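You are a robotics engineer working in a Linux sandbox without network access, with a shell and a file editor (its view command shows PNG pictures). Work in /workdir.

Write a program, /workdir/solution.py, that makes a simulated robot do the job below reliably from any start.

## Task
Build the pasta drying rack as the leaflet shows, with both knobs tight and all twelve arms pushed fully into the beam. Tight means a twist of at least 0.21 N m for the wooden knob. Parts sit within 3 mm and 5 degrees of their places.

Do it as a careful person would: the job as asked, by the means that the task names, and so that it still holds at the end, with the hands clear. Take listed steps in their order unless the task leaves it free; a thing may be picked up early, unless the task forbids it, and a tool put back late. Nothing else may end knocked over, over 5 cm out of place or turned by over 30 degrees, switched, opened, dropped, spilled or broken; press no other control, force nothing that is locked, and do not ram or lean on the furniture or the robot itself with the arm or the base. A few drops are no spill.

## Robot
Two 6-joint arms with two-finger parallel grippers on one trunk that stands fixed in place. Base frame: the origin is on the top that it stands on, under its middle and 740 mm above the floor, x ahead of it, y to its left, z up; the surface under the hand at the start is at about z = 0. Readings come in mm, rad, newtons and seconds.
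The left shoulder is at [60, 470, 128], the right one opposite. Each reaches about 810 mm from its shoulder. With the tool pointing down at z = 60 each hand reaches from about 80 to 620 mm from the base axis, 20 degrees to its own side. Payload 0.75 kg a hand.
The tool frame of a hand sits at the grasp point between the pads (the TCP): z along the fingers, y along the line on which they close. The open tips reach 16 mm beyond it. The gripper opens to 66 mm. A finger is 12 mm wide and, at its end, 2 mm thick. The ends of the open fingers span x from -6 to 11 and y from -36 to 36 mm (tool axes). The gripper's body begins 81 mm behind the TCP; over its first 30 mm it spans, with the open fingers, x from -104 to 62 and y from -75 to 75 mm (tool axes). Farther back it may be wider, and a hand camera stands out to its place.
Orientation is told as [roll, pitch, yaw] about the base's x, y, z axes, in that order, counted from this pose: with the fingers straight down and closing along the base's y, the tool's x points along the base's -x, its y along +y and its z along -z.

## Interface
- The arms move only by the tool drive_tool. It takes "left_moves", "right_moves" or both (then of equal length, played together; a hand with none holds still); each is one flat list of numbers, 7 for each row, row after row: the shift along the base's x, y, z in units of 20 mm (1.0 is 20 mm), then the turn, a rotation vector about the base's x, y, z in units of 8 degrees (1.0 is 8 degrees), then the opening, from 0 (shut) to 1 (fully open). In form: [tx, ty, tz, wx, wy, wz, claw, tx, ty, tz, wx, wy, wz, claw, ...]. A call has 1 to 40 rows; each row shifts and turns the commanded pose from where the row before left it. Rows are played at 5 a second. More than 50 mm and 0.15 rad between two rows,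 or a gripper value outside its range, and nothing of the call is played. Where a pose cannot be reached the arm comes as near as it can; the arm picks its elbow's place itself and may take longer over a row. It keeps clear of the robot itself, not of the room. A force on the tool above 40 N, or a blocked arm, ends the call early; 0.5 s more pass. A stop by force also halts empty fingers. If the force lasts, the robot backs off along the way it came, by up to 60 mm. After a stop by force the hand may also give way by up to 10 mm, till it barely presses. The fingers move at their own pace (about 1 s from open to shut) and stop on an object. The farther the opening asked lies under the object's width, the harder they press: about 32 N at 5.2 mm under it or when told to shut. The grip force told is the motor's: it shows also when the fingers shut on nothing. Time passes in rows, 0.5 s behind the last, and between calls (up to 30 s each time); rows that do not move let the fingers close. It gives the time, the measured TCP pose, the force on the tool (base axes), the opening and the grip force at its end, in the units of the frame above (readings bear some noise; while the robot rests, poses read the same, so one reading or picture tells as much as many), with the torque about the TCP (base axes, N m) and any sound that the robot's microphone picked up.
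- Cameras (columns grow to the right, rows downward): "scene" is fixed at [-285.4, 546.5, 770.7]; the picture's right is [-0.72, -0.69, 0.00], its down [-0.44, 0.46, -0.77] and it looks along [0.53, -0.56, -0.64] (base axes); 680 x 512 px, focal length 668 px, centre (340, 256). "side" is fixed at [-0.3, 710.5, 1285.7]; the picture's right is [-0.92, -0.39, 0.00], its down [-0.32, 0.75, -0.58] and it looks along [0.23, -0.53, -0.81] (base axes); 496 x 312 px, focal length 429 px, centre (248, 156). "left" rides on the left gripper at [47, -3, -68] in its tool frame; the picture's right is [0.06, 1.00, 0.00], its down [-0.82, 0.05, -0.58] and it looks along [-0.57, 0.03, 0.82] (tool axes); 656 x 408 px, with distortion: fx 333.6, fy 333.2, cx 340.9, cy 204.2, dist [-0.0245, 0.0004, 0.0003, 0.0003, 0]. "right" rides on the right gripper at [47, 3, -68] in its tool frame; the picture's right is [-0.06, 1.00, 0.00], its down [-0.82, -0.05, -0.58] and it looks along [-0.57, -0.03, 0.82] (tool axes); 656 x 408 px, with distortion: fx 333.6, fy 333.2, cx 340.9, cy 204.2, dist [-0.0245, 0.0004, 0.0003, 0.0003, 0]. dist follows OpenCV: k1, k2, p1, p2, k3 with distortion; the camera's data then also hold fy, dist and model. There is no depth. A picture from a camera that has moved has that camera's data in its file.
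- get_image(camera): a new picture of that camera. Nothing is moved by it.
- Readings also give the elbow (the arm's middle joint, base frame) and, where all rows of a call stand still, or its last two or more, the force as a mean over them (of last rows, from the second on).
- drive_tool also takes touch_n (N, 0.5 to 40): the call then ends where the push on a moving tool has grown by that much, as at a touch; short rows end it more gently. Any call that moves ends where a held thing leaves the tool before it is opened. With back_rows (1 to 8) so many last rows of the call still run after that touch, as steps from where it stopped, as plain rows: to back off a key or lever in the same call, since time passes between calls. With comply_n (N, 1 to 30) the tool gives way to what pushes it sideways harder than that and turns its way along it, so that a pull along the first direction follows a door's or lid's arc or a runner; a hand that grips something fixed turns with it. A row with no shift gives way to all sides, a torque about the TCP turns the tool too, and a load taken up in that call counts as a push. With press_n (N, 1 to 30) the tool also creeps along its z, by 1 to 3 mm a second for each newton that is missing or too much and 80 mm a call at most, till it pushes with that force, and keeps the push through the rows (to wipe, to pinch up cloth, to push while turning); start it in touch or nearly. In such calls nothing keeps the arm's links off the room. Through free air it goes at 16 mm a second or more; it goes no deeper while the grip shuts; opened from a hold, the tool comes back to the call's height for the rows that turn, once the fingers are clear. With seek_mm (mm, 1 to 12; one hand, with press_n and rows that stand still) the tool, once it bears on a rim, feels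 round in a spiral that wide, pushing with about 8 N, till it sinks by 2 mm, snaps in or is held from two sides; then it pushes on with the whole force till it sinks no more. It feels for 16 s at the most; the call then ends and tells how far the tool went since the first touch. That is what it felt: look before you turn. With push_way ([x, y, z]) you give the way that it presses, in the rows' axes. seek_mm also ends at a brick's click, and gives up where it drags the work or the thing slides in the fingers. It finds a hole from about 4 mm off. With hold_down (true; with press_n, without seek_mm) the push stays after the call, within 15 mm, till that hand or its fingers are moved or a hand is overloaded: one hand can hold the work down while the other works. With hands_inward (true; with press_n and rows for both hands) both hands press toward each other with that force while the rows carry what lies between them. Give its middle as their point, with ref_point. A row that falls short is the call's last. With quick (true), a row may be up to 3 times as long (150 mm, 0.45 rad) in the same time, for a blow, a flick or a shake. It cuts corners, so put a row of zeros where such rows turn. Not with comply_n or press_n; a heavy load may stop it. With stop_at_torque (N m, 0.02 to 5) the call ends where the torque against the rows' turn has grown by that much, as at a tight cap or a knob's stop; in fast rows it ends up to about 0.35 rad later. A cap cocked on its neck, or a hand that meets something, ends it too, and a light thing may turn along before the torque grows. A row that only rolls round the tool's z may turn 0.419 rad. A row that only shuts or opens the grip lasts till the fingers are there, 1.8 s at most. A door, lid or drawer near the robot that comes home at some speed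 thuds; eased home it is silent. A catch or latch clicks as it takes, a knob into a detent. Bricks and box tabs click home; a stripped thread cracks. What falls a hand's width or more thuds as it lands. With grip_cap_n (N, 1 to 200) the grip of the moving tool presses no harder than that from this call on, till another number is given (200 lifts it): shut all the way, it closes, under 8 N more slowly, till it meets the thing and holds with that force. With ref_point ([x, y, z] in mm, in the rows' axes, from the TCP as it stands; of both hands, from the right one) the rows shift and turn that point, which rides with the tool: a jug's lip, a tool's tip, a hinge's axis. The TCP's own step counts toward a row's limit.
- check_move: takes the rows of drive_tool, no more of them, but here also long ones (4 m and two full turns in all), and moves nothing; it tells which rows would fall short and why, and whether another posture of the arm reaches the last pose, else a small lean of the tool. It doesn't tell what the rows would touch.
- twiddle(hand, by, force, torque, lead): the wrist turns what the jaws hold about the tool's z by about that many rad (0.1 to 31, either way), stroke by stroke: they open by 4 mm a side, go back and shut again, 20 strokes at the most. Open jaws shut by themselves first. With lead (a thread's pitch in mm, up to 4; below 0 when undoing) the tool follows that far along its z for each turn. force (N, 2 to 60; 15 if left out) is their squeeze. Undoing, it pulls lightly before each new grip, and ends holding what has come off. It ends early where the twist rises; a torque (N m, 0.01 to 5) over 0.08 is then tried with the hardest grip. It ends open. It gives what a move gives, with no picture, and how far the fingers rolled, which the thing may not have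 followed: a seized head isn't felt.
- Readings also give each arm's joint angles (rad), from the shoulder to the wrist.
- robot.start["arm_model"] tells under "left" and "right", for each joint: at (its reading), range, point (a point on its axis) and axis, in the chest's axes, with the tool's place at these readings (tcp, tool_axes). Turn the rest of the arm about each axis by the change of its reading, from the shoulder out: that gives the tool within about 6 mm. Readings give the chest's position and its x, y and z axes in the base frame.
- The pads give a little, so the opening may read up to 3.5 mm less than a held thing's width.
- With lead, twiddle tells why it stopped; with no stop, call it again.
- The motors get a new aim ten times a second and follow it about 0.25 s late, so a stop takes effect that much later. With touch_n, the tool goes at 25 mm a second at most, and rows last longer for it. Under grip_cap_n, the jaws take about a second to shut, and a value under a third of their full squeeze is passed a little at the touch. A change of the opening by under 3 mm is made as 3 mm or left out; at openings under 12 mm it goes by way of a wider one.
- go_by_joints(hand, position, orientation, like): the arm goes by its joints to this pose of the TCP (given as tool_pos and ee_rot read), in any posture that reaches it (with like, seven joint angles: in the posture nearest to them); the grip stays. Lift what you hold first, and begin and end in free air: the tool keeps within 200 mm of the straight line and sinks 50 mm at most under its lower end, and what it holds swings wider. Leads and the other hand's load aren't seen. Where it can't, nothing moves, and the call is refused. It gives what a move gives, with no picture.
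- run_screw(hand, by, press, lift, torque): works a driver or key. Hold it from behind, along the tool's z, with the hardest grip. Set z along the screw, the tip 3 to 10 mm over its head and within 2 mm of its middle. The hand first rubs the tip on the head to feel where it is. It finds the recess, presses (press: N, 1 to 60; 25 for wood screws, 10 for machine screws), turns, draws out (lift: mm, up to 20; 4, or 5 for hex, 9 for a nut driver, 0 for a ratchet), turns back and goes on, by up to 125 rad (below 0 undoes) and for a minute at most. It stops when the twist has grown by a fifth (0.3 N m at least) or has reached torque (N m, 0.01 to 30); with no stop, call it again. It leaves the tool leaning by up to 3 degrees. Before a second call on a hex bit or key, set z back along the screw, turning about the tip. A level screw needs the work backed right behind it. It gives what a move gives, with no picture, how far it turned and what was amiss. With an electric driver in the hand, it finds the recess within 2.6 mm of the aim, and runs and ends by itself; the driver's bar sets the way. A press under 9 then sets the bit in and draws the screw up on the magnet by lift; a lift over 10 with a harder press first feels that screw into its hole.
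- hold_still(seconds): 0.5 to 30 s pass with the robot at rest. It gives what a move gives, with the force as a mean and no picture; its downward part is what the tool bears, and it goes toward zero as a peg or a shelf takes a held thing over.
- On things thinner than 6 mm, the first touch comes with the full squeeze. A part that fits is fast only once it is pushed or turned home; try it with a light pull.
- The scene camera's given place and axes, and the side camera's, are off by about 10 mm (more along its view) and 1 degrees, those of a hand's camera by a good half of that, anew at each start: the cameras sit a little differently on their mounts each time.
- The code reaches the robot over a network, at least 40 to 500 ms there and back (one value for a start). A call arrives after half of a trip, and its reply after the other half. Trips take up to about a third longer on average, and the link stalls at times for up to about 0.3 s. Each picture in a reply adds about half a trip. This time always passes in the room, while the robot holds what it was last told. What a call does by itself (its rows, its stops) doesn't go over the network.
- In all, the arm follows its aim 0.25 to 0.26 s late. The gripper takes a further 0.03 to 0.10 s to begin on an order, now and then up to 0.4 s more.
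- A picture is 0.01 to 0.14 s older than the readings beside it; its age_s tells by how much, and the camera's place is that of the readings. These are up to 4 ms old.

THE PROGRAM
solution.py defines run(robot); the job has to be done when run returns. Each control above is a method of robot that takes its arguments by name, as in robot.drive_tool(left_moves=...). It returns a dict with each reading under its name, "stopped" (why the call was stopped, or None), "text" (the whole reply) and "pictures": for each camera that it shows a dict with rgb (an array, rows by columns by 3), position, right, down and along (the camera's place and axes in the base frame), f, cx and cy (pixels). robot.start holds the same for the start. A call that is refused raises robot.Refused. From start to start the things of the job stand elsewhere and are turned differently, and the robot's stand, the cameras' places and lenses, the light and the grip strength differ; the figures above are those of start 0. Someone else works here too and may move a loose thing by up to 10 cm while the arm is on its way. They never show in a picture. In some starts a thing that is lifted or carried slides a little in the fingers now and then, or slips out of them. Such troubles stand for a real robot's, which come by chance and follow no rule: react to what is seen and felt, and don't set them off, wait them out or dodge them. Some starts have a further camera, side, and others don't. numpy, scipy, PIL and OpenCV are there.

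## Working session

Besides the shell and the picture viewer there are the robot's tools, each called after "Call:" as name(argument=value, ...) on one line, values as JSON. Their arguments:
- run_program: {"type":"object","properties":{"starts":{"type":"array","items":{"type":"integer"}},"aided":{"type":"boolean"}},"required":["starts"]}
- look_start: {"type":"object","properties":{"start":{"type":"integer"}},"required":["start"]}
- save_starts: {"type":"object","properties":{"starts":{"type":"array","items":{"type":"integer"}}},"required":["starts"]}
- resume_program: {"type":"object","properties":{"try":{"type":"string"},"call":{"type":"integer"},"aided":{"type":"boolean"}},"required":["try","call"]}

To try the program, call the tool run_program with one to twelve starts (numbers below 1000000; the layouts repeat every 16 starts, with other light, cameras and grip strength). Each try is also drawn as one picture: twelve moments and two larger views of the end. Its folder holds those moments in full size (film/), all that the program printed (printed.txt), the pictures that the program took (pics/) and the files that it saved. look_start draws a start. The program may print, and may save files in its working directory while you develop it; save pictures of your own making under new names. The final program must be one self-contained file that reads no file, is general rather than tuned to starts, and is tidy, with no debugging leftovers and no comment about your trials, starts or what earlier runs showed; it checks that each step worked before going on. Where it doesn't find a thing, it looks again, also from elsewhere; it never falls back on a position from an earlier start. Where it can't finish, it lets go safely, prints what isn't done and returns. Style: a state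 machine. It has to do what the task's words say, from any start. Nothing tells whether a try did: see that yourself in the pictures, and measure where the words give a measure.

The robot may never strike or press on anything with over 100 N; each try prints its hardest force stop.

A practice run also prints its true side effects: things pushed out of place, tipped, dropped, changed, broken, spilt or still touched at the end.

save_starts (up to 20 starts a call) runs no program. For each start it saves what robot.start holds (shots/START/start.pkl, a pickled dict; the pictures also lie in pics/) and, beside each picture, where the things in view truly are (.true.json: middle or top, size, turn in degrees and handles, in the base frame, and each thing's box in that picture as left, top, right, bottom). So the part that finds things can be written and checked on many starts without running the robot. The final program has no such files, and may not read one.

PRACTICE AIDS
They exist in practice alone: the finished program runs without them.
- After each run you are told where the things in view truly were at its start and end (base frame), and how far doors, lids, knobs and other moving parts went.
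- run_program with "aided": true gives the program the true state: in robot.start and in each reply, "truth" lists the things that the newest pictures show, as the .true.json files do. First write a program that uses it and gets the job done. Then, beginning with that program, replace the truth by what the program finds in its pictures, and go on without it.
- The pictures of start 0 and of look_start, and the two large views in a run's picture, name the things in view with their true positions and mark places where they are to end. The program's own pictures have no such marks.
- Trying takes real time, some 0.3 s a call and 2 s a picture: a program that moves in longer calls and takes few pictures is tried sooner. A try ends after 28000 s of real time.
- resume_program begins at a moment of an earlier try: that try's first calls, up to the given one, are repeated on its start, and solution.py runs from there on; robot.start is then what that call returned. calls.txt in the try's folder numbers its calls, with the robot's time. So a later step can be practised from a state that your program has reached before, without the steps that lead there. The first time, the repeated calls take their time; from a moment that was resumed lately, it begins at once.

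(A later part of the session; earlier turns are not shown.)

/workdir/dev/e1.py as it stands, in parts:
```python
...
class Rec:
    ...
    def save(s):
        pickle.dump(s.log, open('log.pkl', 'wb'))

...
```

Call:
run_program(starts=[128,129,130,131,132,133,134,135,136,137,138,139])

```text
start 128: the program ran to its end; ended at 1739 s after 1122 calls; force stops 0; side effects: none; picture: runs/066_start128/film.png
truly, at the start (base frame, mm): rack base middle [322.0, -143.0, 15.0], turned 87.0 degrees; cross foot middle [303.0, 68.0, 15.0], turned -2.0 degrees; rack post middle [274.0, -33.0, 15.0], turned -79.0 degrees; cross foot middle [272.0, -328.0, 15.0], turned -5.0 degrees; rack post middle [293.0, -223.0, 15.0], turned -88.0 degrees; rack beam middle [328.0, 127.0, 13.0], turned -90.0 degrees; drying arm middle [228.0, 276.0, 19.0], turned -95.0 degrees; drying arm middle [267.0, 272.0, 19.0], turned -95.0 degrees; drying arm middle [307.0, 269.0, 19.0], turned -95.0 degrees; drying arm middle [347.0, 265.0, 19.0], turned -95.0 degrees; drying arm middle [387.0, 262.0, 19.0], turned -95.0 degrees; drying arm middle [427.0, 259.0, 19.0], turned -95.0 degrees; drying arm middle [266.0, -515.0, 19.0], turned -96.0 degrees; drying arm middle [306.0, -519.0, 19.0], turned -96.0 degrees; drying arm middle [346.0, -523.0, 19.0], turned -96.0 degrees; drying arm middle [386.0, -527.0, 19.0], turned -96.0 degrees
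truly, at the end (base frame, mm): rack base middle [234.0, -84.0, 15.0], turned 95.0 degrees; cross foot middle [130.0, -94.0, 15.0], turned -85.0 degrees; rack post middle [279.0, -80.0, 139.0], turned 5.0 degrees; cross foot middle [339.0, -75.0, 15.0], turned 95.0 degrees; rack post middle [188.0, -89.0, 139.0], turned -85.0 degrees; rack beam middle [234.0, -85.0, 243.0], turned 95.0 degrees; drying arm middle [343.0, 3.0, 239.0], turned 94.0 degrees; drying arm middle [295.0, -2.0, 239.0], turned 95.0 degrees; drying arm middle [250.0, -6.0, 239.0], turned -85.0 degrees; drying arm middle [113.0, -19.0, 239.0], turned -85.0 degrees; drying arm middle [159.0, -14.0, 239.0], turned -85.0 degrees; drying arm middle [204.0, -11.0, 239.0], turned 95.0 degrees; drying arm middle [356.0, -151.0, 239.0], turned 96.0 degrees; drying arm middle [311.0, -155.0, 239.0], turned 96.0 degrees; drying arm middle [265.0, -160.0, 239.0], turned 96.0 degrees; drying arm middle [218.0, -164.0, 239.0], turned 95.0 degrees
Trouble in state fetch: the foot is not where it was
The rack is built, with the knobs at 0.36 and 0.28 N m.

start 129: the program ran to its end; ended at 2342 s after 1280 calls; force stops 0; side effects: none; picture: runs/066_start129/film.png
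truly, at the start (base frame, mm): rack base middle [335.0, -86.0, 15.0], turned -89.0 degrees; cross foot middle [145.0, -4.0, 15.0], turned -90.0 degrees; rack post middle [326.0, 20.0, 15.0], turned -101.0 degrees; cross foot middle [326.0, -317.0, 15.0], turned -8.0 degrees; rack post middle [301.0, -182.0, 15.0], turned -85.0 degrees; rack beam middle [371.0, 123.0, 13.0], turned -92.0 degrees; drying arm middle [221.0, 281.0, 19.0], turned -93.0 degrees; drying arm middle [261.0, 279.0, 19.0], turned -93.0 degrees; drying arm middle [301.0, 277.0, 19.0], turned -93.0 degrees; drying arm middle [340.0, 275.0, 19.0], turned -93.0 degrees; drying arm middle [380.0, 273.0, 19.0], turned -93.0 degrees; drying arm middle [420.0, 271.0, 19.0], turned -93.0 degrees; drying arm middle [228.0, -506.0, 19.0], turned -95.0 degrees; drying arm middle [267.0, -510.0, 19.0], turned -95.0 degrees; drying arm middle [307.0, -514.0, 19.0], turned -95.0 degrees; drying arm middle [347.0, -518.0, 19.0], turned -95.0 degrees
truly, at the end (base frame, mm): rack base middle [211.0, -91.0, 15.0], turned -97.0 degrees; cross foot middle [316.0, -103.0, 15.0], turned -97.0 degrees; rack post middle [166.0, -86.0, 139.0], turned 173.0 degrees; cross foot middle [107.0, -80.0, 15.0], turned 83.0 degrees; rack post middle [257.0, -96.0, 139.0], turned -7.0 degrees; rack beam middle [212.0, -91.0, 243.0], turned 84.0 degrees; drying arm middle [334.0, -26.0, 239.0], turned 83.0 degrees; drying arm middle [286.0, -21.0, 239.0], turned 85.0 degrees; drying arm middle [241.0, -17.0, 239.0], turned 85.0 degrees; drying arm middle [196.0, -12.0, 239.0], turned 85.0 degrees; drying arm middle [150.0, -8.0, 239.0], turned 84.0 degrees; drying arm middle [103.0, -3.0, 239.0], turned 85.0 degrees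; drying arm middle [228.0, -506.0, 19.0], turned -95.0 degrees; drying arm middle [267.0, -510.0, 19.0], turned -95.0 degrees; drying arm middle [308.0, -516.0, 19.0], turned -95.0 degrees; drying arm middle [177.0, -167.0, 238.0], turned 81.0 degrees
Trouble in state insert: the knob does not go in
Trouble in state check: the arm is not in its seat
Trouble in state insert: the arm cannot be led in with this grasp
Trouble in state shift_rack: the post is not where it was
Trouble in state shift_rack: the post is not where it was
Trouble in state shift_rack: the post is not where it was
Trouble in state shift_rack: the post is not where it was
Trouble in state shift_rack: the post is not where it was
Trouble in state shift_rack: the post is not where it was
Given up, since the post is not where it was. Not fitted: 4 x arm.

start 130: the program ran to its end; ended at 1958 s after 1089 calls; force stops 0; side effects: none; picture: runs/066_start130/film.png
truly, at the start (base frame, mm): rack base middle [344.0, -158.0, 15.0], turned 100.0 degrees; cross foot middle [104.0, -86.0, 15.0], turned 11.0 degrees; rack post middle [365.0, -57.0, 15.0], turned -90.0 degrees; cross foot middle [420.0, -339.0, 15.0], turned 14.0 degrees; rack post middle [276.0, -260.0, 15.0], turned -93.0 degrees; rack beam middle [382.0, 79.0, 13.0], turned -91.0 degrees; drying arm middle [280.0, 230.0, 19.0], turned -100.0 degrees; drying arm middle [319.0, 223.0, 19.0], turned -100.0 degrees; drying arm middle [359.0, 216.0, 19.0], turned -100.0 degrees; drying arm middle [398.0, 210.0, 19.0], turned -100.0 degrees; drying arm middle [438.0, 203.0, 19.0], turned -100.0 degrees; drying arm middle [477.0, 196.0, 19.0], turned -100.0 degrees; drying arm middle [252.0, -587.0, 19.0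], turned -87.0 degrees; drying arm middle [292.0, -585.0, 19.0], turned -87.0 degrees; drying arm middle [332.0, -583.0, 19.0], turned -87.0 degrees; drying arm middle [372.0, -581.0, 19.0], turned -87.0 degrees
truly, at the end (base frame, mm): rack base middle [231.0, -91.0, 15.0], turned 97.0 degrees; cross foot middle [336.0, -78.0, 15.0], turned -83.0 degrees; rack post middle [277.0, -85.0, 139.0], turned 7.0 degrees; cross foot middle [128.0, -105.0, 15.0], turned 97.0 degrees; rack post middle [186.0, -97.0, 139.0], turned -83.0 degrees; rack beam middle [232.0, -92.0, 243.0], turned 98.0 degrees; drying arm middle [336.0, 0.0, 239.0], turned -83.0 degrees; drying arm middle [290.0, -6.0, 239.0], turned -83.0 degrees; drying arm middle [199.0, -18.0, 239.0], turned -83.0 degrees; drying arm middle [155.0, -24.0, 239.0], turned -83.0 degrees; drying arm middle [108.0, -31.0, 239.0], turned -83.0 degrees; drying arm middle [243.0, -12.0, 239.0], turned -82.0 degrees; drying arm middle [356.0, -153.0, 239.0], turned 98.0 degrees; drying arm middle [310.0, -159.0, 239.0], turned 97.0 degrees; drying arm middle [263.0, -165.0, 239.0], turned 96.0 degrees; drying arm middle [217.0, -172.0, 239.0], turned 96.0 degrees
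The rack is built, with the knobs at 0.36 and 0.29 N m.

start 131: the program ran to its end; ended at 1893 s after 1156 calls; force stops 0; side effects: none; picture: runs/066_start131/film.png
truly, at the start (base frame, mm): rack base middle [288.0, -143.0, 15.0], turned -83.0 degrees; cross foot middle [117.0, 91.0, 15.0], turned 86.0 degrees; rack post middle [314.0, 33.0, 15.0], turned -95.0 degrees; cross foot middle [298.0, -363.0, 15.0], turned 3.0 degrees; rack post middle [303.0, -261.0, 15.0], turned -84.0 degrees; rack beam middle [333.0, 116.0, 13.0], turned -93.0 degrees; drying arm middle [297.0, 268.0, 19.0], turned -96.0 degrees; drying arm middle [337.0, 264.0, 19.0], turned -96.0 degrees; drying arm middle [376.0, 259.0, 19.0], turned -96.0 degrees; drying arm middle [416.0, 255.0, 19.0], turned -96.0 degrees; drying arm middle [456.0, 251.0, 19.0], turned -96.0 degrees; drying arm middle [496.0, 246.0, 19.0], turned -96.0 degrees; drying arm middle [294.0, -519.0, 19.0], turned -74.0 degrees; drying arm middle [332.0, -508.0, 19.0], turned -74.0 degrees; drying arm middle [371.0, -496.0, 19.0], turned -74.0 degrees; drying arm middle [409.0, -485.0, 19.0], turned -74.0 degrees
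truly, at the end (base frame, mm): rack base middle [238.0, -87.0, 15.0], turned -83.0 degrees; cross foot middle [134.0, -100.0, 15.0], turned 97.0 degrees; rack post middle [192.0, -93.0, 139.0], turned -174.0 degrees; cross foot middle [343.0, -74.0, 15.0], turned 97.0 degrees; rack post middle [283.0, -81.0, 139.0], turned 7.0 degrees; rack beam middle [239.0, -87.0, 243.0], turned 98.0 degrees; drying arm middle [295.0, -1.0, 239.0], turned 99.0 degrees; drying arm middle [160.0, -20.0, 239.0], turned -82.0 degrees; drying arm middle [115.0, -27.0, 239.0], turned -82.0 degrees; drying arm middle [206.0, -14.0, 239.0], turned 98.0 degrees; drying arm middle [249.0, -8.0, 239.0], turned 99.0 degrees; drying arm middle [343.0, 5.0, 239.0], turned 97.0 degrees; drying arm middle [365.0, -147.0, 239.0], turned 99.0 degrees; drying arm middle [318.0, -154.0, 239.0], turned 98.0 degrees; drying arm middle [272.0, -160.0, 239.0], turned 98.0 degrees; drying arm middle [226.0, -167.0, 239.0], turned 98.0 degrees
Trouble in state fetch: the knob is not where it was
The rack is built, with the knobs at 0.30 and 0.30 N m.

start 132: the program ran to its end; ended at 1804 s after 1075 calls; force stops 0; side effects: none; picture: runs/066_start132/film.png
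truly, at the start (base frame, mm): rack base middle [386.0, -146.0, 15.0], turned -91.0 degrees; cross foot middle [216.0, -222.0, 15.0], turned 88.0 degrees; rack post middle [316.0, -27.0, 15.0], turned -90.0 degrees; cross foot middle [389.0, -346.0, 15.0], turned 32.0 degrees; rack post middle [382.0, -234.0, 15.0], turned -87.0 degrees; rack beam middle [221.0, 88.0, 13.0], turned -108.0 degrees; drying arm middle [299.0, 244.0, 19.0], turned -90.0 degrees; drying arm middle [339.0, 244.0, 19.0], turned -90.0 degrees; drying arm middle [379.0, 244.0, 19.0], turned -90.0 degrees; drying arm middle [419.0, 244.0, 19.0], turned -90.0 degrees; drying arm middle [459.0, 244.0, 19.0], turned -90.0 degrees; drying arm middle [499.0, 244.0, 19.0], turned -90.0 degrees; drying arm middle [254.0, -571.0, 19.0], turned -77.0 degrees; drying arm middle [293.0, -562.0, 19.0], turned -77.0 degrees; drying arm middle [332.0, -553.0, 19.0], turned -77.0 degrees; drying arm middle [371.0, -544.0, 19.0], turned -77.0 degrees
truly, at the end (base frame, mm): rack base middle [235.0, -80.0, 15.0], turned -84.0 degrees; cross foot middle [131.0, -92.0, 15.0], turned 96.0 degrees; rack post middle [190.0, -85.0, 139.0], turned -84.0 degrees; cross foot middle [340.0, -70.0, 15.0], turned -84.0 degrees; rack post middle [281.0, -75.0, 139.0], turned 6.0 degrees; rack beam middle [236.0, -80.0, 243.0], turned 97.0 degrees; drying arm middle [295.0, 5.0, 239.0], turned -83.0 degrees; drying arm middle [204.0, -6.0, 239.0], turned -83.0 degrees; drying arm middle [158.0, -12.0, 239.0], turned -83.0 degrees; drying arm middle [111.0, -18.0, 239.0], turned -82.0 degrees; drying arm middle [249.0, -1.0, 239.0], turned 97.0 degrees; drying arm middle [339.0, 10.0, 239.0], turned -82.0 degrees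; drying arm middle [313.0, -149.0, 239.0], turned 97.0 degrees; drying arm middle [221.0, -160.0, 239.0], turned 96.0 degrees; drying arm middle [177.0, -165.0, 239.0], turned 98.0 degrees; drying arm middle [267.0, -154.0, 239.0], turned 96.0 degrees
Trouble in state fetch: the post is not where it was
Trouble in state fetch: the arm is not where it was
The rack is built, with the knobs at 0.29 and 0.30 N m.

start 133: the program ran to its end; ended at 1807 s after 1132 calls; force stops 0; side effects: none; picture: runs/066_start133/film.png
truly, at the start (base frame, mm): rack base middle [253.0, -182.0, 15.0], turned 87.0 degrees; cross foot middle [137.0, -57.0, 15.0], turned -178.0 degrees; rack post middle [366.0, -66.0, 15.0], turned -95.0 degrees; cross foot middle [296.0, -375.0, 15.0], turned 173.0 degrees; rack post middle [315.0, -305.0, 15.0], turned -85.0 degrees; rack beam middle [371.0, 89.0, 13.0], turned -96.0 degrees; drying arm middle [287.0, 218.0, 19.0], turned -91.0 degrees; drying arm middle [327.0, 218.0, 19.0], turned -91.0 degrees; drying arm middle [367.0, 217.0, 19.0], turned -91.0 degrees; drying arm middle [407.0, 216.0, 19.0], turned -91.0 degrees; drying arm middle [447.0, 215.0, 19.0], turned -91.0 degrees; drying arm middle [487.0, 214.0, 19.0], turned -91.0 degrees; drying arm middle [274.0, -533.0, 19.0], turned -91.0 degrees; drying arm middle [314.0, -534.0, 19.0], turned -91.0 degrees; drying arm middle [354.0, -535.0, 19.0], turned -91.0 degrees; drying arm middle [394.0, -536.0, 19.0], turned -91.0 degrees
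truly, at the end (base frame, mm): rack base middle [234.0, -87.0, 15.0], turned 95.0 degrees; cross foot middle [339.0, -78.0, 15.0], turned -85.0 degrees; rack post middle [188.0, -90.0, 139.0], turned -86.0 degrees; cross foot middle [129.0, -96.0, 15.0], turned -85.0 degrees; rack post middle [279.0, -83.0, 139.0], turned 4.0 degrees; rack beam middle [234.0, -87.0, 243.0], turned 95.0 degrees; drying arm middle [343.0, 0.0, 239.0], turned -86.0 degrees; drying arm middle [294.0, -4.0, 239.0], turned -83.0 degrees; drying arm middle [249.0, -8.0, 239.0], turned -83.0 degrees; drying arm middle [204.0, -12.0, 239.0], turned -85.0 degrees; drying arm middle [159.0, -16.0, 239.0], turned -85.0 degrees; drying arm middle [114.0, -20.0, 239.0], turned -85.0 degrees; drying arm middle [357.0, -153.0, 239.0], turned 96.0 degrees; drying arm middle [311.0, -158.0, 239.0], turned 96.0 degrees; drying arm middle [264.0, -162.0, 239.0], turned 96.0 degrees; drying arm middle [220.0, -166.0, 239.0], turned 96.0 degrees
The rack is built, with the knobs at 0.32 and 0.34 N m.

start 134: the program ran to its end; ended at 1957 s after 1221 calls; force stops 1, the hardest at 45 N; side effects: none; picture: runs/066_start134/film.png
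truly, at the start (base frame, mm): rack base middle [363.0, -162.0, 15.0], turned -82.0 degrees; cross foot middle [583.0, 211.0, 15.0], turned 84.0 degrees; rack post middle [314.0, -27.0, 15.0], turned -109.0 degrees; cross foot middle [398.0, -340.0, 15.0], turned -177.0 degrees; rack post middle [317.0, -272.0, 15.0], turned -93.0 degrees; rack beam middle [128.0, 135.0, 13.0], turned -174.0 degrees; drying arm middle [282.0, 164.0, 19.0], turned -84.0 degrees; drying arm middle [322.0, 168.0, 19.0], turned -84.0 degrees; drying arm middle [362.0, 172.0, 19.0], turned -84.0 degrees; drying arm middle [401.0, 176.0, 19.0], turned -84.0 degrees; drying arm middle [441.0, 180.0, 19.0], turned -84.0 degrees; drying arm middle [481.0, 184.0, 19.0], turned -84.0 degrees; drying arm middle [346.0, -502.0, 19.0], turned -99.0 degrees; drying arm middle [385.0, -508.0, 19.0], turned -99.0 degrees; drying arm middle [425.0, -514.0, 19.0], turned -99.0 degrees; drying arm middle [464.0, -520.0, 19.0], turned -99.0 degrees
truly, at the end (base frame, mm): rack base middle [231.0, -87.0, 15.0], turned -83.0 degrees; cross foot middle [127.0, -100.0, 15.0], turned -83.0 degrees; rack post middle [276.0, -82.0, 139.0], turned 7.0 degrees; cross foot middle [335.0, -75.0, 15.0], turned 97.0 degrees; rack post middle [186.0, -92.0, 139.0], turned -83.0 degrees; rack beam middle [232.0, -88.0, 243.0], turned 97.0 degrees; drying arm middle [338.0, 2.0, 239.0], turned -84.0 degrees; drying arm middle [291.0, -3.0, 239.0], turned -83.0 degrees; drying arm middle [245.0, -8.0, 239.0], turned -83.0 degrees; drying arm middle [199.0, -14.0, 239.0], turned -83.0 degrees; drying arm middle [154.0, -19.0, 239.0], turned -84.0 degrees; drying arm middle [108.0, -25.0, 239.0], turned -83.0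 degrees; drying arm middle [355.0, -151.0, 239.0], turned 97.0 degrees; drying arm middle [262.0, -162.0, 239.0], turned 96.0 degrees; drying arm middle [172.0, -173.0, 239.0], turned 97.0 degrees; drying arm middle [126.0, -178.0, 239.0], turned 96.0 degrees
Trouble in state insert: stopped in row 1 (left hand): the held thing left the tool
Trouble in state fasten: stopped in row 13 (right hand): the force on the tool passed its limit at 45 N (the readings are from after the stop)
The rack is built, with the knobs at 0.29 and 0.29 N m.

start 135: the program ran to its end; ended at 1826 s after 1190 calls; force stops 0; side effects: none; picture: runs/066_start135/film.png
truly, at the start (base frame, mm): rack base middle [299.0, -156.0, 15.0], turned -107.0 degrees; cross foot middle [132.0, 234.0, 15.0], turned -123.0 degrees; rack post middle [379.0, -46.0, 15.0], turned -88.0 degrees; cross foot middle [222.0, -358.0, 15.0], turned 178.0 degrees; rack post middle [340.0, -268.0, 15.0], turned -87.0 degrees; rack beam middle [624.0, 205.0, 13.0], turned -5.0 degrees; drying arm middle [257.0, 189.0, 19.0], turned -92.0 degrees; drying arm middle [297.0, 187.0, 19.0], turned -92.0 degrees; drying arm middle [337.0, 186.0, 19.0], turned -92.0 degrees; drying arm middle [377.0, 184.0, 19.0], turned -92.0 degrees; drying arm middle [417.0, 182.0, 19.0], turned -92.0 degrees; drying arm middle [457.0, 181.0, 19.0], turned -92.0 degrees; drying arm middle [231.0, -476.0, 19.0], turned -111.0 degrees; drying arm middle [268.0, -491.0, 19.0], turned -111.0 degrees; drying arm middle [305.0, -505.0, 19.0], turned -111.0 degrees; drying arm middle [343.0, -519.0, 19.0], turned -111.0 degrees
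truly, at the end (base frame, mm): rack base middle [235.0, -82.0, 15.0], turned -87.0 degrees; cross foot middle [131.0, -88.0, 15.0], turned 93.0 degrees; rack post middle [190.0, -84.0, 139.0], turned -177.0 degrees; cross foot middle [340.0, -76.0, 15.0], turned -87.0 degrees; rack post middle [281.0, -79.0, 139.0], turned 3.0 degrees; rack beam middle [236.0, -82.0, 243.0], turned -86.0 degrees; drying arm middle [346.0, 3.0, 239.0], turned -87.0 degrees; drying arm middle [299.0, -1.0, 239.0], turned -86.0 degrees; drying arm middle [253.0, -4.0, 239.0], turned -86.0 degrees; drying arm middle [207.0, -7.0, 239.0], turned -86.0 degrees; drying arm middle [161.0, -10.0, 239.0], turned -86.0 degrees; drying arm middle [115.0, -13.0, 239.0], turned -86.0 degrees; drying arm middle [357.0, -152.0, 240.0], turned -85.0 degrees; drying arm middle [309.0, -155.0, 239.0], turned -87.0 degrees; drying arm middle [263.0, -158.0, 239.0], turned 94.0 degrees; drying arm middle [218.0, -161.0, 239.0], turned 94.0 degrees
Trouble in state fetch: the arm is not where it was
The rack is built, with the knobs at 0.29 and 0.30 N m.

start 136: the program ran to its end; ended at 1958 s after 1193 calls; force stops 0; side effects: none; picture: runs/066_start136/film.png
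truly, at the start (base frame, mm): rack base middle [202.0, -143.0, 15.0], turned -98.0 degrees; cross foot middle [399.0, -144.0, 15.0], turned -109.0 degrees; rack post middle [329.0, -2.0, 15.0], turned -90.0 degrees; cross foot middle [381.0, -386.0, 15.0], turned -22.0 degrees; rack post middle [315.0, -271.0, 15.0], turned -89.0 degrees; rack beam middle [287.0, 67.0, 13.0], turned 97.0 degrees; drying arm middle [169.0, 235.0, 19.0], turned -85.0 degrees; drying arm middle [209.0, 238.0, 19.0], turned -85.0 degrees; drying arm middle [249.0, 241.0, 19.0], turned -85.0 degrees; drying arm middle [288.0, 245.0, 19.0], turned -85.0 degrees; drying arm middle [328.0, 248.0, 19.0], turned -85.0 degrees; drying arm middle [368.0, 252.0, 19.0], turned -85.0 degrees; drying arm middle [202.0, -530.0, 19.0], turned -94.0 degrees; drying arm middle [242.0, -533.0, 19.0], turned -94.0 degrees; drying arm middle [282.0, -535.0, 19.0], turned -94.0 degrees; drying arm middle [322.0, -538.0, 19.0], turned -94.0 degrees
truly, at the end (base frame, mm): rack base middle [235.0, -86.0, 15.0], turned -86.0 degrees; cross foot middle [130.0, -93.0, 15.0], turned -86.0 degrees; rack post middle [281.0, -84.0, 139.0], turned -176.0 degrees; cross foot middle [340.0, -80.0, 15.0], turned -86.0 degrees; rack post middle [190.0, -90.0, 139.0], turned -86.0 degrees; rack beam middle [235.0, -87.0, 243.0], turned 95.0 degrees; drying arm middle [344.0, 0.0, 239.0], turned -86.0 degrees; drying arm middle [297.0, -4.0, 239.0], turned -85.0 degrees; drying arm middle [251.0, -8.0, 239.0], turned -85.0 degrees; drying arm middle [206.0, -12.0, 239.0], turned -85.0 degrees; drying arm middle [160.0, -15.0, 239.0], turned -86.0 degrees; drying arm middle [115.0, -19.0, 239.0], turned -85.0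 degrees; drying arm middle [357.0, -154.0, 239.0], turned 95.0 degrees; drying arm middle [311.0, -158.0, 239.0], turned 95.0 degrees; drying arm middle [264.0, -162.0, 239.0], turned 94.0 degrees; drying arm middle [219.0, -165.0, 239.0], turned 95.0 degrees
Trouble in state fetch: the foot is not where it was
The rack is built, with the knobs at 0.31 and 0.29 N m.

start 137: the program ran to its end; ended at 1200 s after 636 calls; force stops 0; side effects: pr knob0 on the floor; picture: runs/066_start137/film.png
truly, at the start (base frame, mm): rack base middle [375.0, -184.0, 15.0], turned -85.0 degrees; cross foot middle [346.0, 25.0, 15.0], turned -4.0 degrees; rack post middle [362.0, -63.0, 15.0], turned -84.0 degrees; cross foot middle [291.0, -345.0, 15.0], turned 177.0 degrees; rack post middle [341.0, -280.0, 15.0], turned -85.0 degrees; rack beam middle [149.0, 96.0, 13.0], turned -164.0 degrees; drying arm middle [312.0, 236.0, 19.0], turned -85.0 degrees; drying arm middle [352.0, 240.0, 19.0], turned -85.0 degrees; drying arm middle [392.0, 243.0, 19.0], turned -85.0 degrees; drying arm middle [432.0, 246.0, 19.0], turned -85.0 degrees; drying arm middle [472.0, 250.0, 19.0], turned -85.0 degrees; drying arm middle [512.0, 253.0, 19.0], turned -85.0 degrees; drying arm middle [284.0, -479.0, 19.0], turned -119.0 degrees; drying arm middle [319.0, -499.0, 19.0], turned -119.0 degrees; drying arm middle [354.0, -518.0, 19.0], turned -119.0 degrees; drying arm middle [390.0, -537.0, 19.0], turned -119.0 degrees
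truly, at the end (base frame, mm): rack base middle [237.0, -83.0, 15.0], turned -86.0 degrees; cross foot middle [133.0, -92.0, 15.0], turned -85.0 degrees; rack post middle [191.0, -87.0, 139.0], turned -86.0 degrees; cross foot middle [342.0, -75.0, 15.0], turned 95.0 degrees; rack post middle [283.0, -80.0, 139.0], turned 3.0 degrees; rack beam middle [238.0, -83.0, 243.0], turned 95.0 degrees; drying arm middle [312.0, 236.0, 19.0], turned -85.0 degrees; drying arm middle [352.0, 240.0, 19.0], turned -85.0 degrees; drying arm middle [392.0, 243.0, 19.0], turned -85.0 degrees; drying arm middle [432.0, 246.0, 19.0], turned -85.0 degrees; drying arm middle [472.0, 250.0, 19.0], turned -85.0 degrees; drying arm middle [512.0, 253.0, 19.0], turned -85.0 degrees; drying arm middle [284.0, -479.0, 19.0], turned -119.0 degrees; drying arm middle [319.0, -499.0, 19.0], turned -119.0 degrees; drying arm middle [354.0, -518.0, 19.0], turned -119.0 degrees; drying arm middle [390.0, -537.0, 19.0], turned -119.0 degrees
Trouble in state fetch: the post is not where it was
Trouble in state fasten: the fingers did not close on the knob
Trouble in state check: the knob is not in its seat
Trouble in state choose: a part is nowhere to be seen: knob
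Trouble in state choose: a part is nowhere to be seen: knob
Trouble in state choose: a part is nowhere to be seen: knob
Trouble in state choose: a part is nowhere to be seen: knob
Trouble in state choose: a part is nowhere to be seen: knob
Trouble in state choose: a part is nowhere to be seen: knob
Trouble in state choose: a part is nowhere to be seen: knob
Trouble in state choose: a part is nowhere to be seen: knob
Given up, since a part is nowhere to be seen: knob. Not fitted: 1 x knob, 12 x arm.

start 138: the program ran to its end; ended at 1884 s after 1165 calls; force stops 0; side effects: none; picture: runs/066_start138/film.png
truly, at the start (base frame, mm): rack base middle [388.0, -146.0, 15.0], turned -83.0 degrees; cross foot middle [149.0, -191.0, 15.0], turned -101.0 degrees; rack post middle [379.0, -52.0, 15.0], turned -90.0 degrees; cross foot middle [333.0, -445.0, 15.0], turned 8.0 degrees; rack post middle [377.0, -314.0, 15.0], turned -87.0 degrees; rack beam middle [263.0, 28.0, 13.0], turned -97.0 degrees; drying arm middle [362.0, 179.0, 19.0], turned -73.0 degrees; drying arm middle [400.0, 190.0, 19.0], turned -73.0 degrees; drying arm middle [439.0, 202.0, 19.0], turned -73.0 degrees; drying arm middle [477.0, 214.0, 19.0], turned -73.0 degrees; drying arm middle [515.0, 226.0, 19.0], turned -73.0 degrees; drying arm middle [553.0, 237.0, 19.0], turned -73.0 degrees; drying arm middle [197.0, -568.0, 19.0], turned -94.0 degrees; drying arm middle [236.0, -570.0, 19.0], turned -94.0 degrees; drying arm middle [276.0, -573.0, 19.0], turned -94.0 degrees; drying arm middle [316.0, -576.0, 19.0], turned -94.0 degrees
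truly, at the end (base frame, mm): rack base middle [230.0, -87.0, 15.0], turned -85.0 degrees; cross foot middle [335.0, -78.0, 15.0], turned 95.0 degrees; rack post middle [276.0, -83.0, 139.0], turned 5.0 degrees; cross foot middle [126.0, -97.0, 15.0], turned 95.0 degrees; rack post middle [185.0, -91.0, 139.0], turned -86.0 degrees; rack beam middle [231.0, -88.0, 243.0], turned -85.0 degrees; drying arm middle [291.0, -5.0, 239.0], turned -84.0 degrees; drying arm middle [245.0, -9.0, 239.0], turned -84.0 degrees; drying arm middle [200.0, -14.0, 239.0], turned -84.0 degrees; drying arm middle [154.0, -18.0, 239.0], turned -84.0 degrees; drying arm middle [109.0, -21.0, 239.0], turned -84.0 degrees; drying arm middle [337.0, -1.0, 239.0], turned -84.0 degrees; drying arm middle [352.0, -155.0, 239.0], turned 95.0 degrees; drying arm middle [304.0, -159.0, 239.0], turned 93.0 degrees; drying arm middle [259.0, -163.0, 239.0], turned 94.0 degrees; drying arm middle [213.0, -167.0, 239.0], turned 94.0 degrees
The rack is built, with the knobs at 0.31 and 0.33 N m.

start 139: the program ran to its end; ended at 2347 s after 1324 calls; force stops 0; side effects: none; picture: runs/066_start139/film.png
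truly, at the start (base frame, mm): rack base middle [385.0, -155.0, 15.0], turned -99.0 degrees; cross foot middle [404.0, 1.0, 15.0], turned 5.0 degrees; rack post middle [402.0, -58.0, 15.0], turned -89.0 degrees; cross foot middle [378.0, -393.0, 15.0], turned 178.0 degrees; rack post middle [346.0, -297.0, 15.0], turned -94.0 degrees; rack beam middle [374.0, 71.0, 13.0], turned -95.0 degrees; drying arm middle [356.0, 202.0, 19.0], turned -76.0 degrees; drying arm middle [394.0, 211.0, 19.0], turned -76.0 degrees; drying arm middle [433.0, 221.0, 19.0], turned -76.0 degrees; drying arm middle [472.0, 230.0, 19.0], turned -76.0 degrees; drying arm middle [511.0, 240.0, 19.0], turned -76.0 degrees; drying arm middle [550.0, 249.0, 19.0], turned -76.0 degrees; drying arm middle [225.0, -559.0, 19.0], turned -73.0 degrees; drying arm middle [263.0, -547.0, 19.0], turned -73.0 degrees; drying arm middle [302.0, -535.0, 19.0], turned -73.0 degrees; drying arm middle [340.0, -523.0, 19.0], turned -73.0 degrees
truly, at the end (base frame, mm): rack base middle [232.0, -89.0, 15.0], turned -83.0 degrees; cross foot middle [128.0, -101.0, 15.0], turned -83.0 degrees; rack post middle [187.0, -94.0, 139.0], turned -83.0 degrees; cross foot middle [337.0, -76.0, 15.0], turned -83.0 degrees; rack post middle [278.0, -83.0, 139.0], turned 7.0 degrees; rack beam middle [232.0, -89.0, 243.0], turned 98.0 degrees; drying arm middle [200.0, -15.0, 239.0], turned -83.0 degrees; drying arm middle [154.0, -22.0, 239.0], turned -83.0 degrees; drying arm middle [108.0, -28.0, 239.0], turned -82.0 degrees; drying arm middle [291.0, -3.0, 239.0], turned -83.0 degrees; drying arm middle [244.0, -9.0, 239.0], turned -81.0 degrees; drying arm middle [340.0, 3.0, 239.0], turned -86.0 degrees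; drying arm middle [357.0, -150.0, 239.0], turned -82.0 degrees; drying arm middle [310.0, -156.0, 239.0], turned 97.0 degrees; drying arm middle [267.0, -162.0, 239.0], turned 98.0 degrees; drying arm middle [220.0, -168.0, 239.0], turned 97.0 degrees
Trouble in state insert: the arm does not go in
The rack is built, with the knobs at 0.37 and 0.31 N m.
```

```bash
cd /workdir && cp solution.py tmp/final_066.py && rm -rf tmp/src_066 && cp -r src tmp/src_066 && ls src && wc -l src/*.py && ls runs/066_start129 runs/066_start129/film && python3 - <<'E'
from PIL import Image, ImageDraw
import glob
ims=[]
for s in range(128,140):
    f=sorted(glob.glob(f'runs/066_start{s}/film/11_*'))
    im=Image.open(f[0]).convert('RGB')
    c=im.crop((230,40,500,260)).resize((486,396),Image.LANCZOS)
    ImageDraw.Draw(c).text((4,4),str(s),fill=(255,0,0))
    ims.append(c)
M=Image.new('RGB',(486*4,396*3))
for i,c in enumerate(ims): M.paste(c,((i%4)*486,(i//4)*396))
M.save('tmp/m066.png')
E
```

```text
a_geometry.py
b_shapes.py
c_match.py
d_arm.py
e_belief.py
f_hand.py
g_room.py
h_sight.py
head.txt
i_motion.py
j_plan.py
k_skills.py
l_job.py
   101 src/a_geometry.py
   148 src/b_shapes.py
   267 src/c_match.py
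    73 src/d_arm.py
   119 src/e_belief.py
   181 src/f_hand.py
   191 src/g_room.py
   356 src/h_sight.py
   128 src/i_motion.py
   404 src/j_plan.py
   381 src/k_skills.py
   299 src/l_job.py
  2648 total
runs/066_start129:
calls.txt
film
film.png
pics
printed.txt
solution.py

runs/066_start129/film:
00_0s.png
01_57s.png
02_123s.png
03_208s.png
04_327s.png
05_512s.png
06_833s.png
07_1027s.png
08_1266s.png
09_1565s.png
10_1925s.png
11_2342s.png
```

View /workdir/tmp/m066.png

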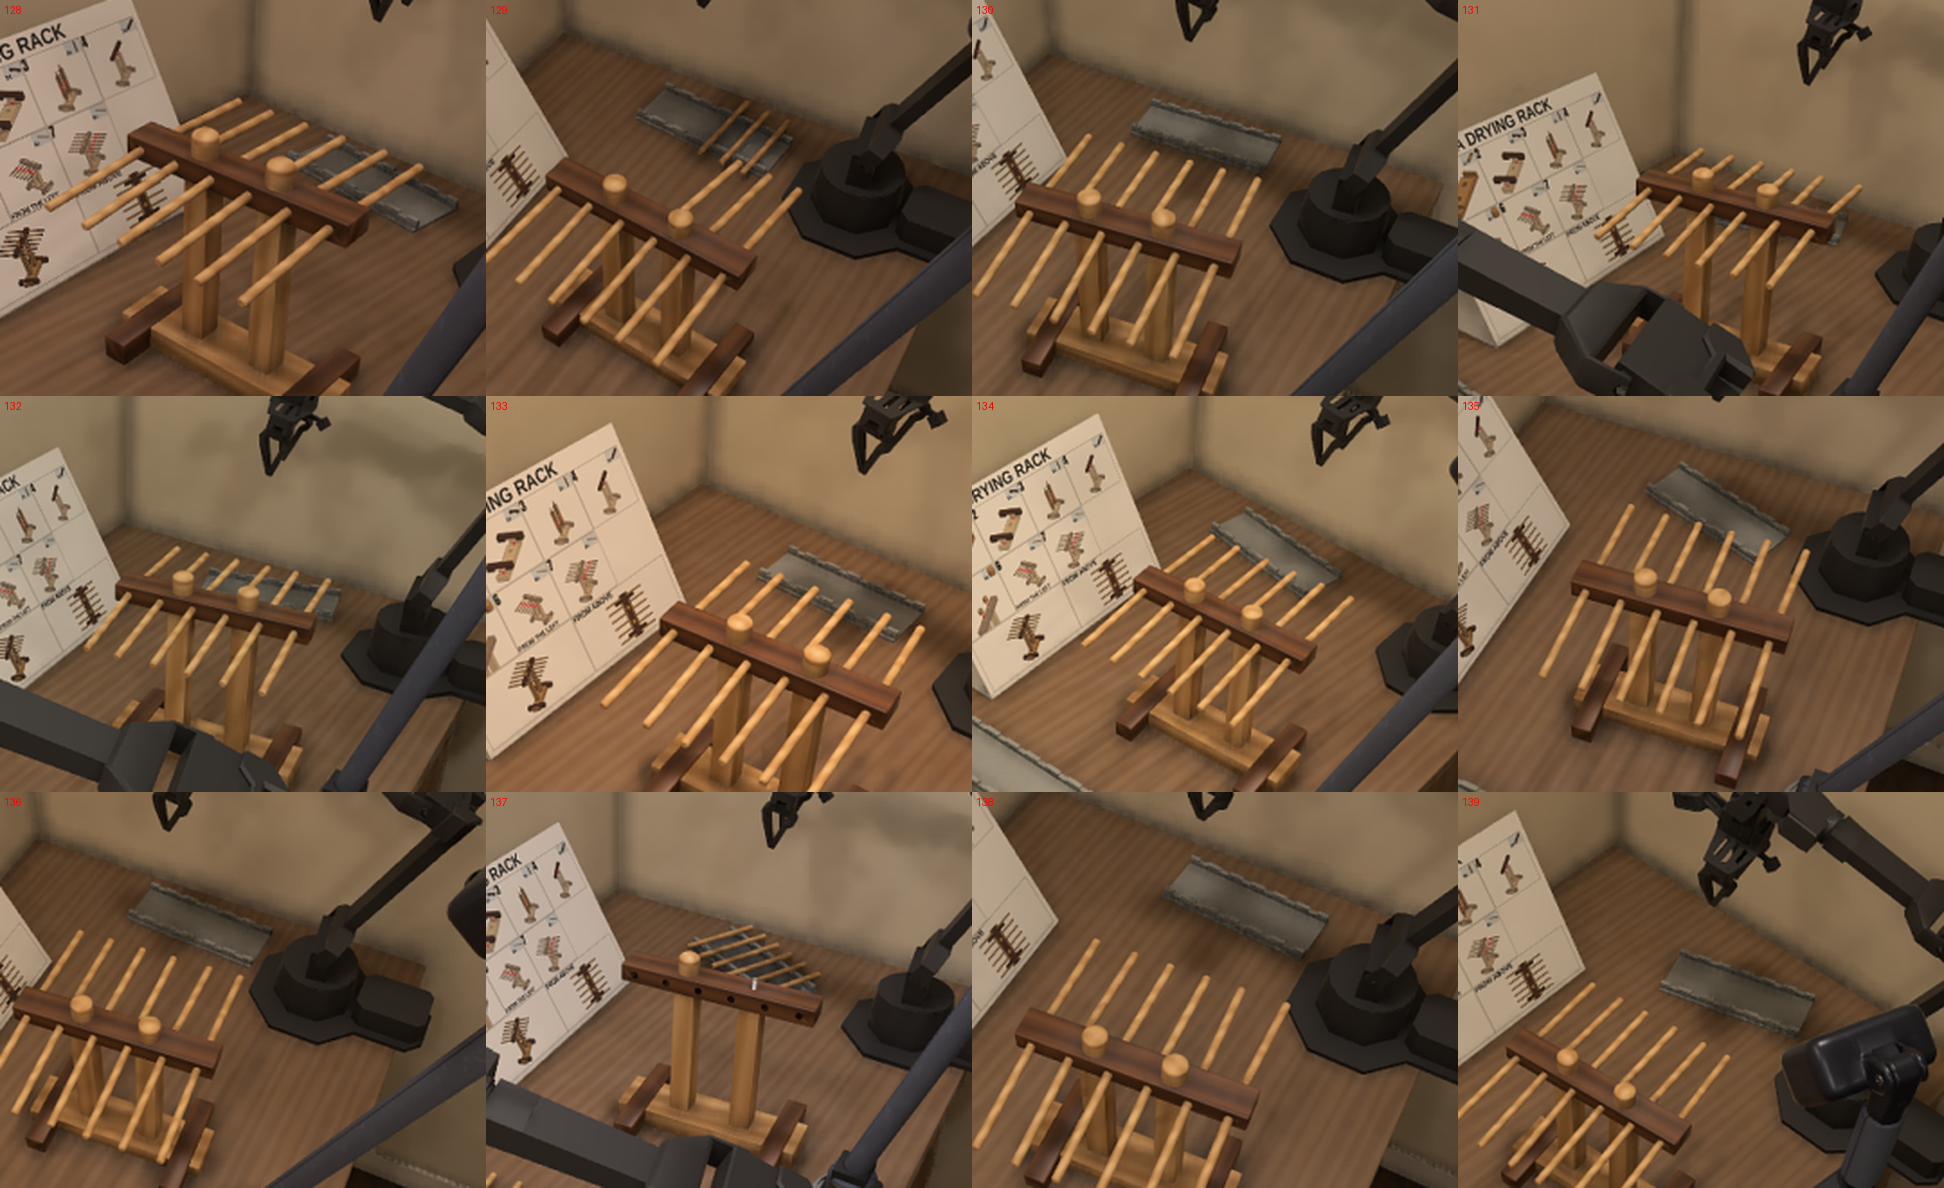

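```bash
cd /workdir && cat src/l_job.py
```

```text
from k_skills import *  # dev


# ---------------------------------------------------------------- the job

BIG = ('base', 'beam', 'post', 'foot')
SPOTS = ((170, -250, 0), (340, -530, 0), (600, -540, 0), (330, 0, 0), (380, 220, 0), (600, 220, 0), (130, 130, 0))
PATIENCE = 8   # troubles with one part before the job is given up


class Job(Skills):
    """The state machine. Each state is a method that gives the name of the next one."""

    def __init__(self, robot):
        super().__init__(robot)
        self.planner, self.seats, self.rng = Planner(self.room), seats(), np.random.default_rng(0)
        self.state, self.seat, self.plan, self.entry, self.inspected = 'survey', self.seats[0], None, None, False
        self.stalls = 0   # how often in a row a hand was blocked while it tried to get clear

    def run(self):
        while self.state is not None:
            note('checkpoint', self)  # dev
            note('STATE', self.state, self.seat.kind, self.seats.index(self.seat))  # dev
            try:
                self.state = getattr(self, self.state)()
            except Trouble as trouble:
                note('TROUBLE', trouble)  # dev
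                print(f'Trouble in state {self.state}: {trouble}')
                self.seat.troubles.append(str(trouble))
                self.stalls = self.stalls + 1 if self.state == 'recover' and isinstance(trouble, Blocked) else 0
                self.state = 'recover' if len(self.seat.troubles) < PATIENCE else 'finish'

    # -- helpers

    def view(self, hand, point, distance, **options):
        """Takes in all that shows round a point of the table. Between them, the SPOTS cover all of it."""
        if self.face(hand, np.array(point, float), distance, **options):
            sight = self.photograph(hand.name)
            sight.follow_fingers(hand)
            seen_once = [part for part in self.room.parts if part.fit is None]
            for part, seen in sight.follow_all(self.room.parts).items():
                mistaken = seen is False or seen and part in seen_once and not part.fit.proven(0.5, 0.15)
                if mistaken and self.state == 'survey':
                    self.room.forget(part)
            sight.discover(COUNTS, tumbled=bool(self.seat.troubles))

    def loose(self, kind=None):
        return [part for part in self.room.parts
                if part.seat is None and part.kind != 'base' and kind in (None, part.kind)]

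    def in_the_way(self, keep_free):
        solids = Solids(keep_free)
        return [part for part in self.loose() for balls in [part.balls(part.world)]
                if solids.distance(balls[:, :3], balls[:, 3]) < 10]

    def detour(self, part):
        self.seat.detours += 1
        if self.seat.detours > 2 * PATIENCE:
            raise Trouble(f'the {part.kind} cannot be put where it should')

    def park(self, part):
        self.detour(part)
        seat = next(seat for seat in self.seats if seat.kind == part.kind and not seat.part)
        self.plan = min(self.planner.aside(part, rest, seat) for rest in self.planner.rests(part))
        if not self.plan:
            self.room.forget(part)
            raise Trouble(f'no hand can take the {part.kind}')
        return 'set_aside'

    def free(self, hand):
        """Empties a hand without dropping anything, and takes it off what it touches."""
        part = hand.load
        if part is not None:
            self.grip(hand, 0)
        if part is None:
            self.draw_back(hand)
        elif part.seat is not None:
            self.let_go(hand, part.seat)
        elif self.stalls > 1:   # the part is caught in something, which bears it
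            self.grip(hand, min(hand.gap + 14, OPEN))
            self.room.forget(part)
            hand.load = None
            self.glide(hand, hand.tool.world @ shift(z=-45), 0.25)
        elif hand.gap > hand.width - 5:
            holder = self.room.all(self.seat.holder)[0].world
            entering = part.kind == 'arm' and norm(part.place - (holder @ self.seat.T)[:3, 3]) < 50
            away = holder[:3, :3] @ self.seat.way * -25 if entering else 35 * EZ
            self.glide(hand, shift(*away) @ hand.tool.world, 0.2)
            self.lay_down(hand, hand.origin)
            self.room.forget(part)
        else:
            self.room.forget(part)
            hand.load = None
            self.draw_back(hand)

    def find_rack(self, hand):
        """Makes sure of where the rack stands, however it may have been pushed."""
        base = self.room.base
        for _ in range(4):
            hand.opening = OPEN
            self.face(hand, base.place, 330, way=self.rng.normal((0, -0.6 * hand.side, -1), 0.2))
            sight = self.photograph(hand.name)
            if sight.follow(base, (base, flat(base.T, 8, 4))) or sight.follow(base, (base, flat(base.T, 40, 10))):
                self.unsettle()
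                sight.follow_all([part for part in self.room.parts if part is not base])
                return
        raise Trouble('the base of the rack is nowhere to be seen')

    def way_in(self, rank):
        """The easiest way, or a later one, to lead the load into its seat as it now lies in the fingers."""
        entries = self.planner.entries(self.plan, self.seat)
        if not entries:
            self.room.shunned.append(self.plan.hand.origin @ self.plan.grasp)
            raise Trouble(f'the {self.seat.kind} cannot be led in with this grasp')
        return entries[rank % len(entries)]

    def push_home(self):
        plan = self.planner.poking(self.seat)
        if not plan:
            raise Trouble(f'no hand can push the {self.seat.kind} home')
        if plan.hand is not self.seat.hand:
            self.rest(self.seat.hand)
        self.poke(plan, self.seat)

    def doubt(self, kind):
        """Has the seats of a kind checked once more."""
        for seat in self.seats:
            seat.done &= seat.kind != kind

    # -- states

    def survey(self):
        room, pictures = self.room, self.robot.start['pictures']
        scene = Sight(room, 'scene', pictures['scene'])
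        scene.find_leaflet()
        scene.discover(BIG)
        scene.find_walls()
        for hand in room.hands[::-1]:
            Sight(room, hand.name, pictures[hand.name]).follow_fingers(hand)
            hand.opening = 30
            self.view(hand, (330, -80 + 70 * hand.side, 0), 310)
            hand.opening = OPEN
            self.view(hand, (330, -60 + 100 * hand.side, 0), 280, unlike=hand.q)
            for spot in SPOTS:
                if hand.side * spot[1] > 0:
                    self.view(hand, spot, 350)
            self.rest(hand)
        scene.find_walls()
        room.find_trays()
        room.hints[:0] = [(kind, [spot]) for kind in COUNTS for spot in SPOTS]
        note('FOUND', [len(room.all(k)) for k in COUNTS], room.back_wall, room.right_wall)  # dev
        return 'choose'

    def search(self):
        """Looks for a missing part at the next place that promises it."""
        kind, marks = self.room.hints.pop()
        spot = np.mean(marks, 0)
        hand = self.room.hands[int(spot[1] < self.rng.uniform(-150, 50))]
        self.rest(self.room.other(hand))
        hand.opening = OPEN
        distance = self.rng.uniform(1, 1.5) * (150 if kind == 'knob' and len(marks) > 1 else 260)
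        self.view(hand, spot, distance, way=self.rng.normal(-EZ, 0.15), unlike=hand.q, marks=marks)
        return 'choose'

    def choose(self):
        """Decides what to do next for the first seat that isn't done."""
        room = self.room
        if all(seat.done for seat in self.seats):
            return 'finish' if self.inspected else 'inspect'
        self.seat = seat = next(seat for seat in self.seats if not seat.done)
        room.hints = [(kind, spot) for kind, spot in room.hints if room.missing(kind)]
        if room.hints:
            return 'search'
        if seat.part is not None:
            return 'check'
        for kind in ('base', seat.kind):
            if room.missing(kind) and not self.loose(kind):
                room.hints, room.glimpses = [(kind, [spot]) for spot in SPOTS], []
                raise Trouble(f'a part is nowhere to be seen: {kind}')
        if seat.kind == 'foot':
            for part in self.in_the_way([(SHAPES['foot'], room.base.world @ seat.T)]):
                return self.park(part)
        if (seat.kind == 'beam' or seat.holder == 'beam' and seat.troubles) and not self.planner.rack_is_handy():
            for part in self.in_the_way(each for T in self.planner.course('beam') for each in rack_at(T)):
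                return self.park(part)
            return 'shift_rack'
        self.plan = min(self.planner.direct(part, seat) for part in self.loose(seat.kind))
        if not self.plan:
            return self.park(self.rng.choice(self.loose(seat.kind)))
        return 'fetch'

    def shift_rack(self):
        self.detour(self.room.base)
        plan = self.planner.dragging(WORK_PLACE)
        if not plan:
            raise Trouble('no hand can move the rack')
        self.rest(self.room.other(plan.hand))
        self.drag(plan)
        return 'choose'

    def set_aside(self):
        self.take(self.plan)
        self.lay_down(self.plan.hand, self.plan.goal)
        return 'choose'

    def fetch(self):
        self.take(self.plan)
        return 'insert'

    def insert(self):
        seat, plan, first = self.seat, self.plan, self.way_in(0)
        self.go(plan.hand, plan.hand.posture(first.hover))
        self.call_helper(first)
        for attempt in range(4):
            self.entry = self.way_in(attempt // 2)
            self.entry.eyes = first.eyes
            if self.enter(self.entry, 1 + attempt % 2 * self.rng.uniform(1, 3)):
                seat.part, seat.hand, seat.grasp = plan.part, plan.hand, inv(seat.T) @ plan.goal @ plan.grasp
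                seat.mends, plan.part.seat = 0, seat
                return 'fasten'
        raise Trouble(f'the {seat.kind} does not go in')

    def fasten(self):
        entry, seat, self.inspected = self.entry, self.seat, False
        if seat.kind == 'knob':
            self.bear(entry, (*entry.offset()[:2], -4), force=(0, 0, -2))
            self.screw(seat.hand, seat, FREE_RUN)
        self.let_go(seat.hand, seat)
        if seat.kind == 'foot':
            self.push_home()
        if seat.kind == 'knob':
            self.doubt('beam')
        return 'choose'

    def check(self):
        seat, error, limit = self.seat, None, min(2.0 + 0.3 * self.seat.mends, 2.9)
        for error in self.readings(seat):
            if error < limit:
                break
        if error is None or (error > limit and seat.kind == 'foot' and seat.mends == 3):
            self.room.forget(seat.part)
            seat.part, seat.twist = None, 0.0
            raise Trouble(f'the {seat.kind} is not in its seat')
        if error > limit or (seat.kind == 'knob' and seat.twist < TIGHT):
            return 'mend'
        seat.done = True
        self.expect(seat)
        if seat.kind == 'knob' and all(each.done for each in self.seats if each.kind == 'knob'):
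            self.clamp()
        return 'choose'

    def mend(self):
        seat, self.inspected = self.seat, False
        seat.mends += 1
        if seat.mends % 4 == 0:
            raise Trouble(f'the {seat.kind} does not go home')
        self.rest(self.room.other(seat.hand))
        if seat.kind == 'knob':
            self.screw_on(seat.hand, seat)
        elif seat.kind == 'arm':
            self.slide_on(seat.hand, seat)
        else:
            self.push_home()
        return 'check'

    def inspect(self):
        """Work on one arm may have shaken another."""
        self.doubt('arm')
        self.inspected = True
        return 'choose'

    def recover(self):
        hands = sorted(self.room.hands, key=lambda hand: hand.load is not None)
        for hand in hands:
            self.free(hand)
            self.rest(hand)
        if not self.room.missing('base'):
            self.find_rack(self.room.hands[1 - len(self.seat.troubles) // 2 % 2])
        return 'choose'

    def finish(self):
        """Leaves the hands empty and clear, and tells what isn't done."""
        for hand in sorted(self.room.hands, key=lambda hand: hand.load is not None) * 2:
            try:
                self.free(hand)
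                self.rest(hand)
            except Trouble as trouble:
                print(f'The {hand.name} hand is not clear yet: {trouble}.')
        undone = [seat.kind for seat in self.seats if not seat.done]
        if undone:
            counts = ', '.join(f'{undone.count(kind)} x {kind}' for kind in dict.fromkeys(undone))
            print(f'Given up, since {self.seat.troubles[-1]}. Not fitted: {counts}.')
        else:
            twists = ' and '.join(f'{seat.twist:.2f}' for seat in self.seats if seat.kind == 'knob')
            print(f'The rack is built, with the knobs at {twists} N m.')


def run(robot):
    Job(robot).run()
```

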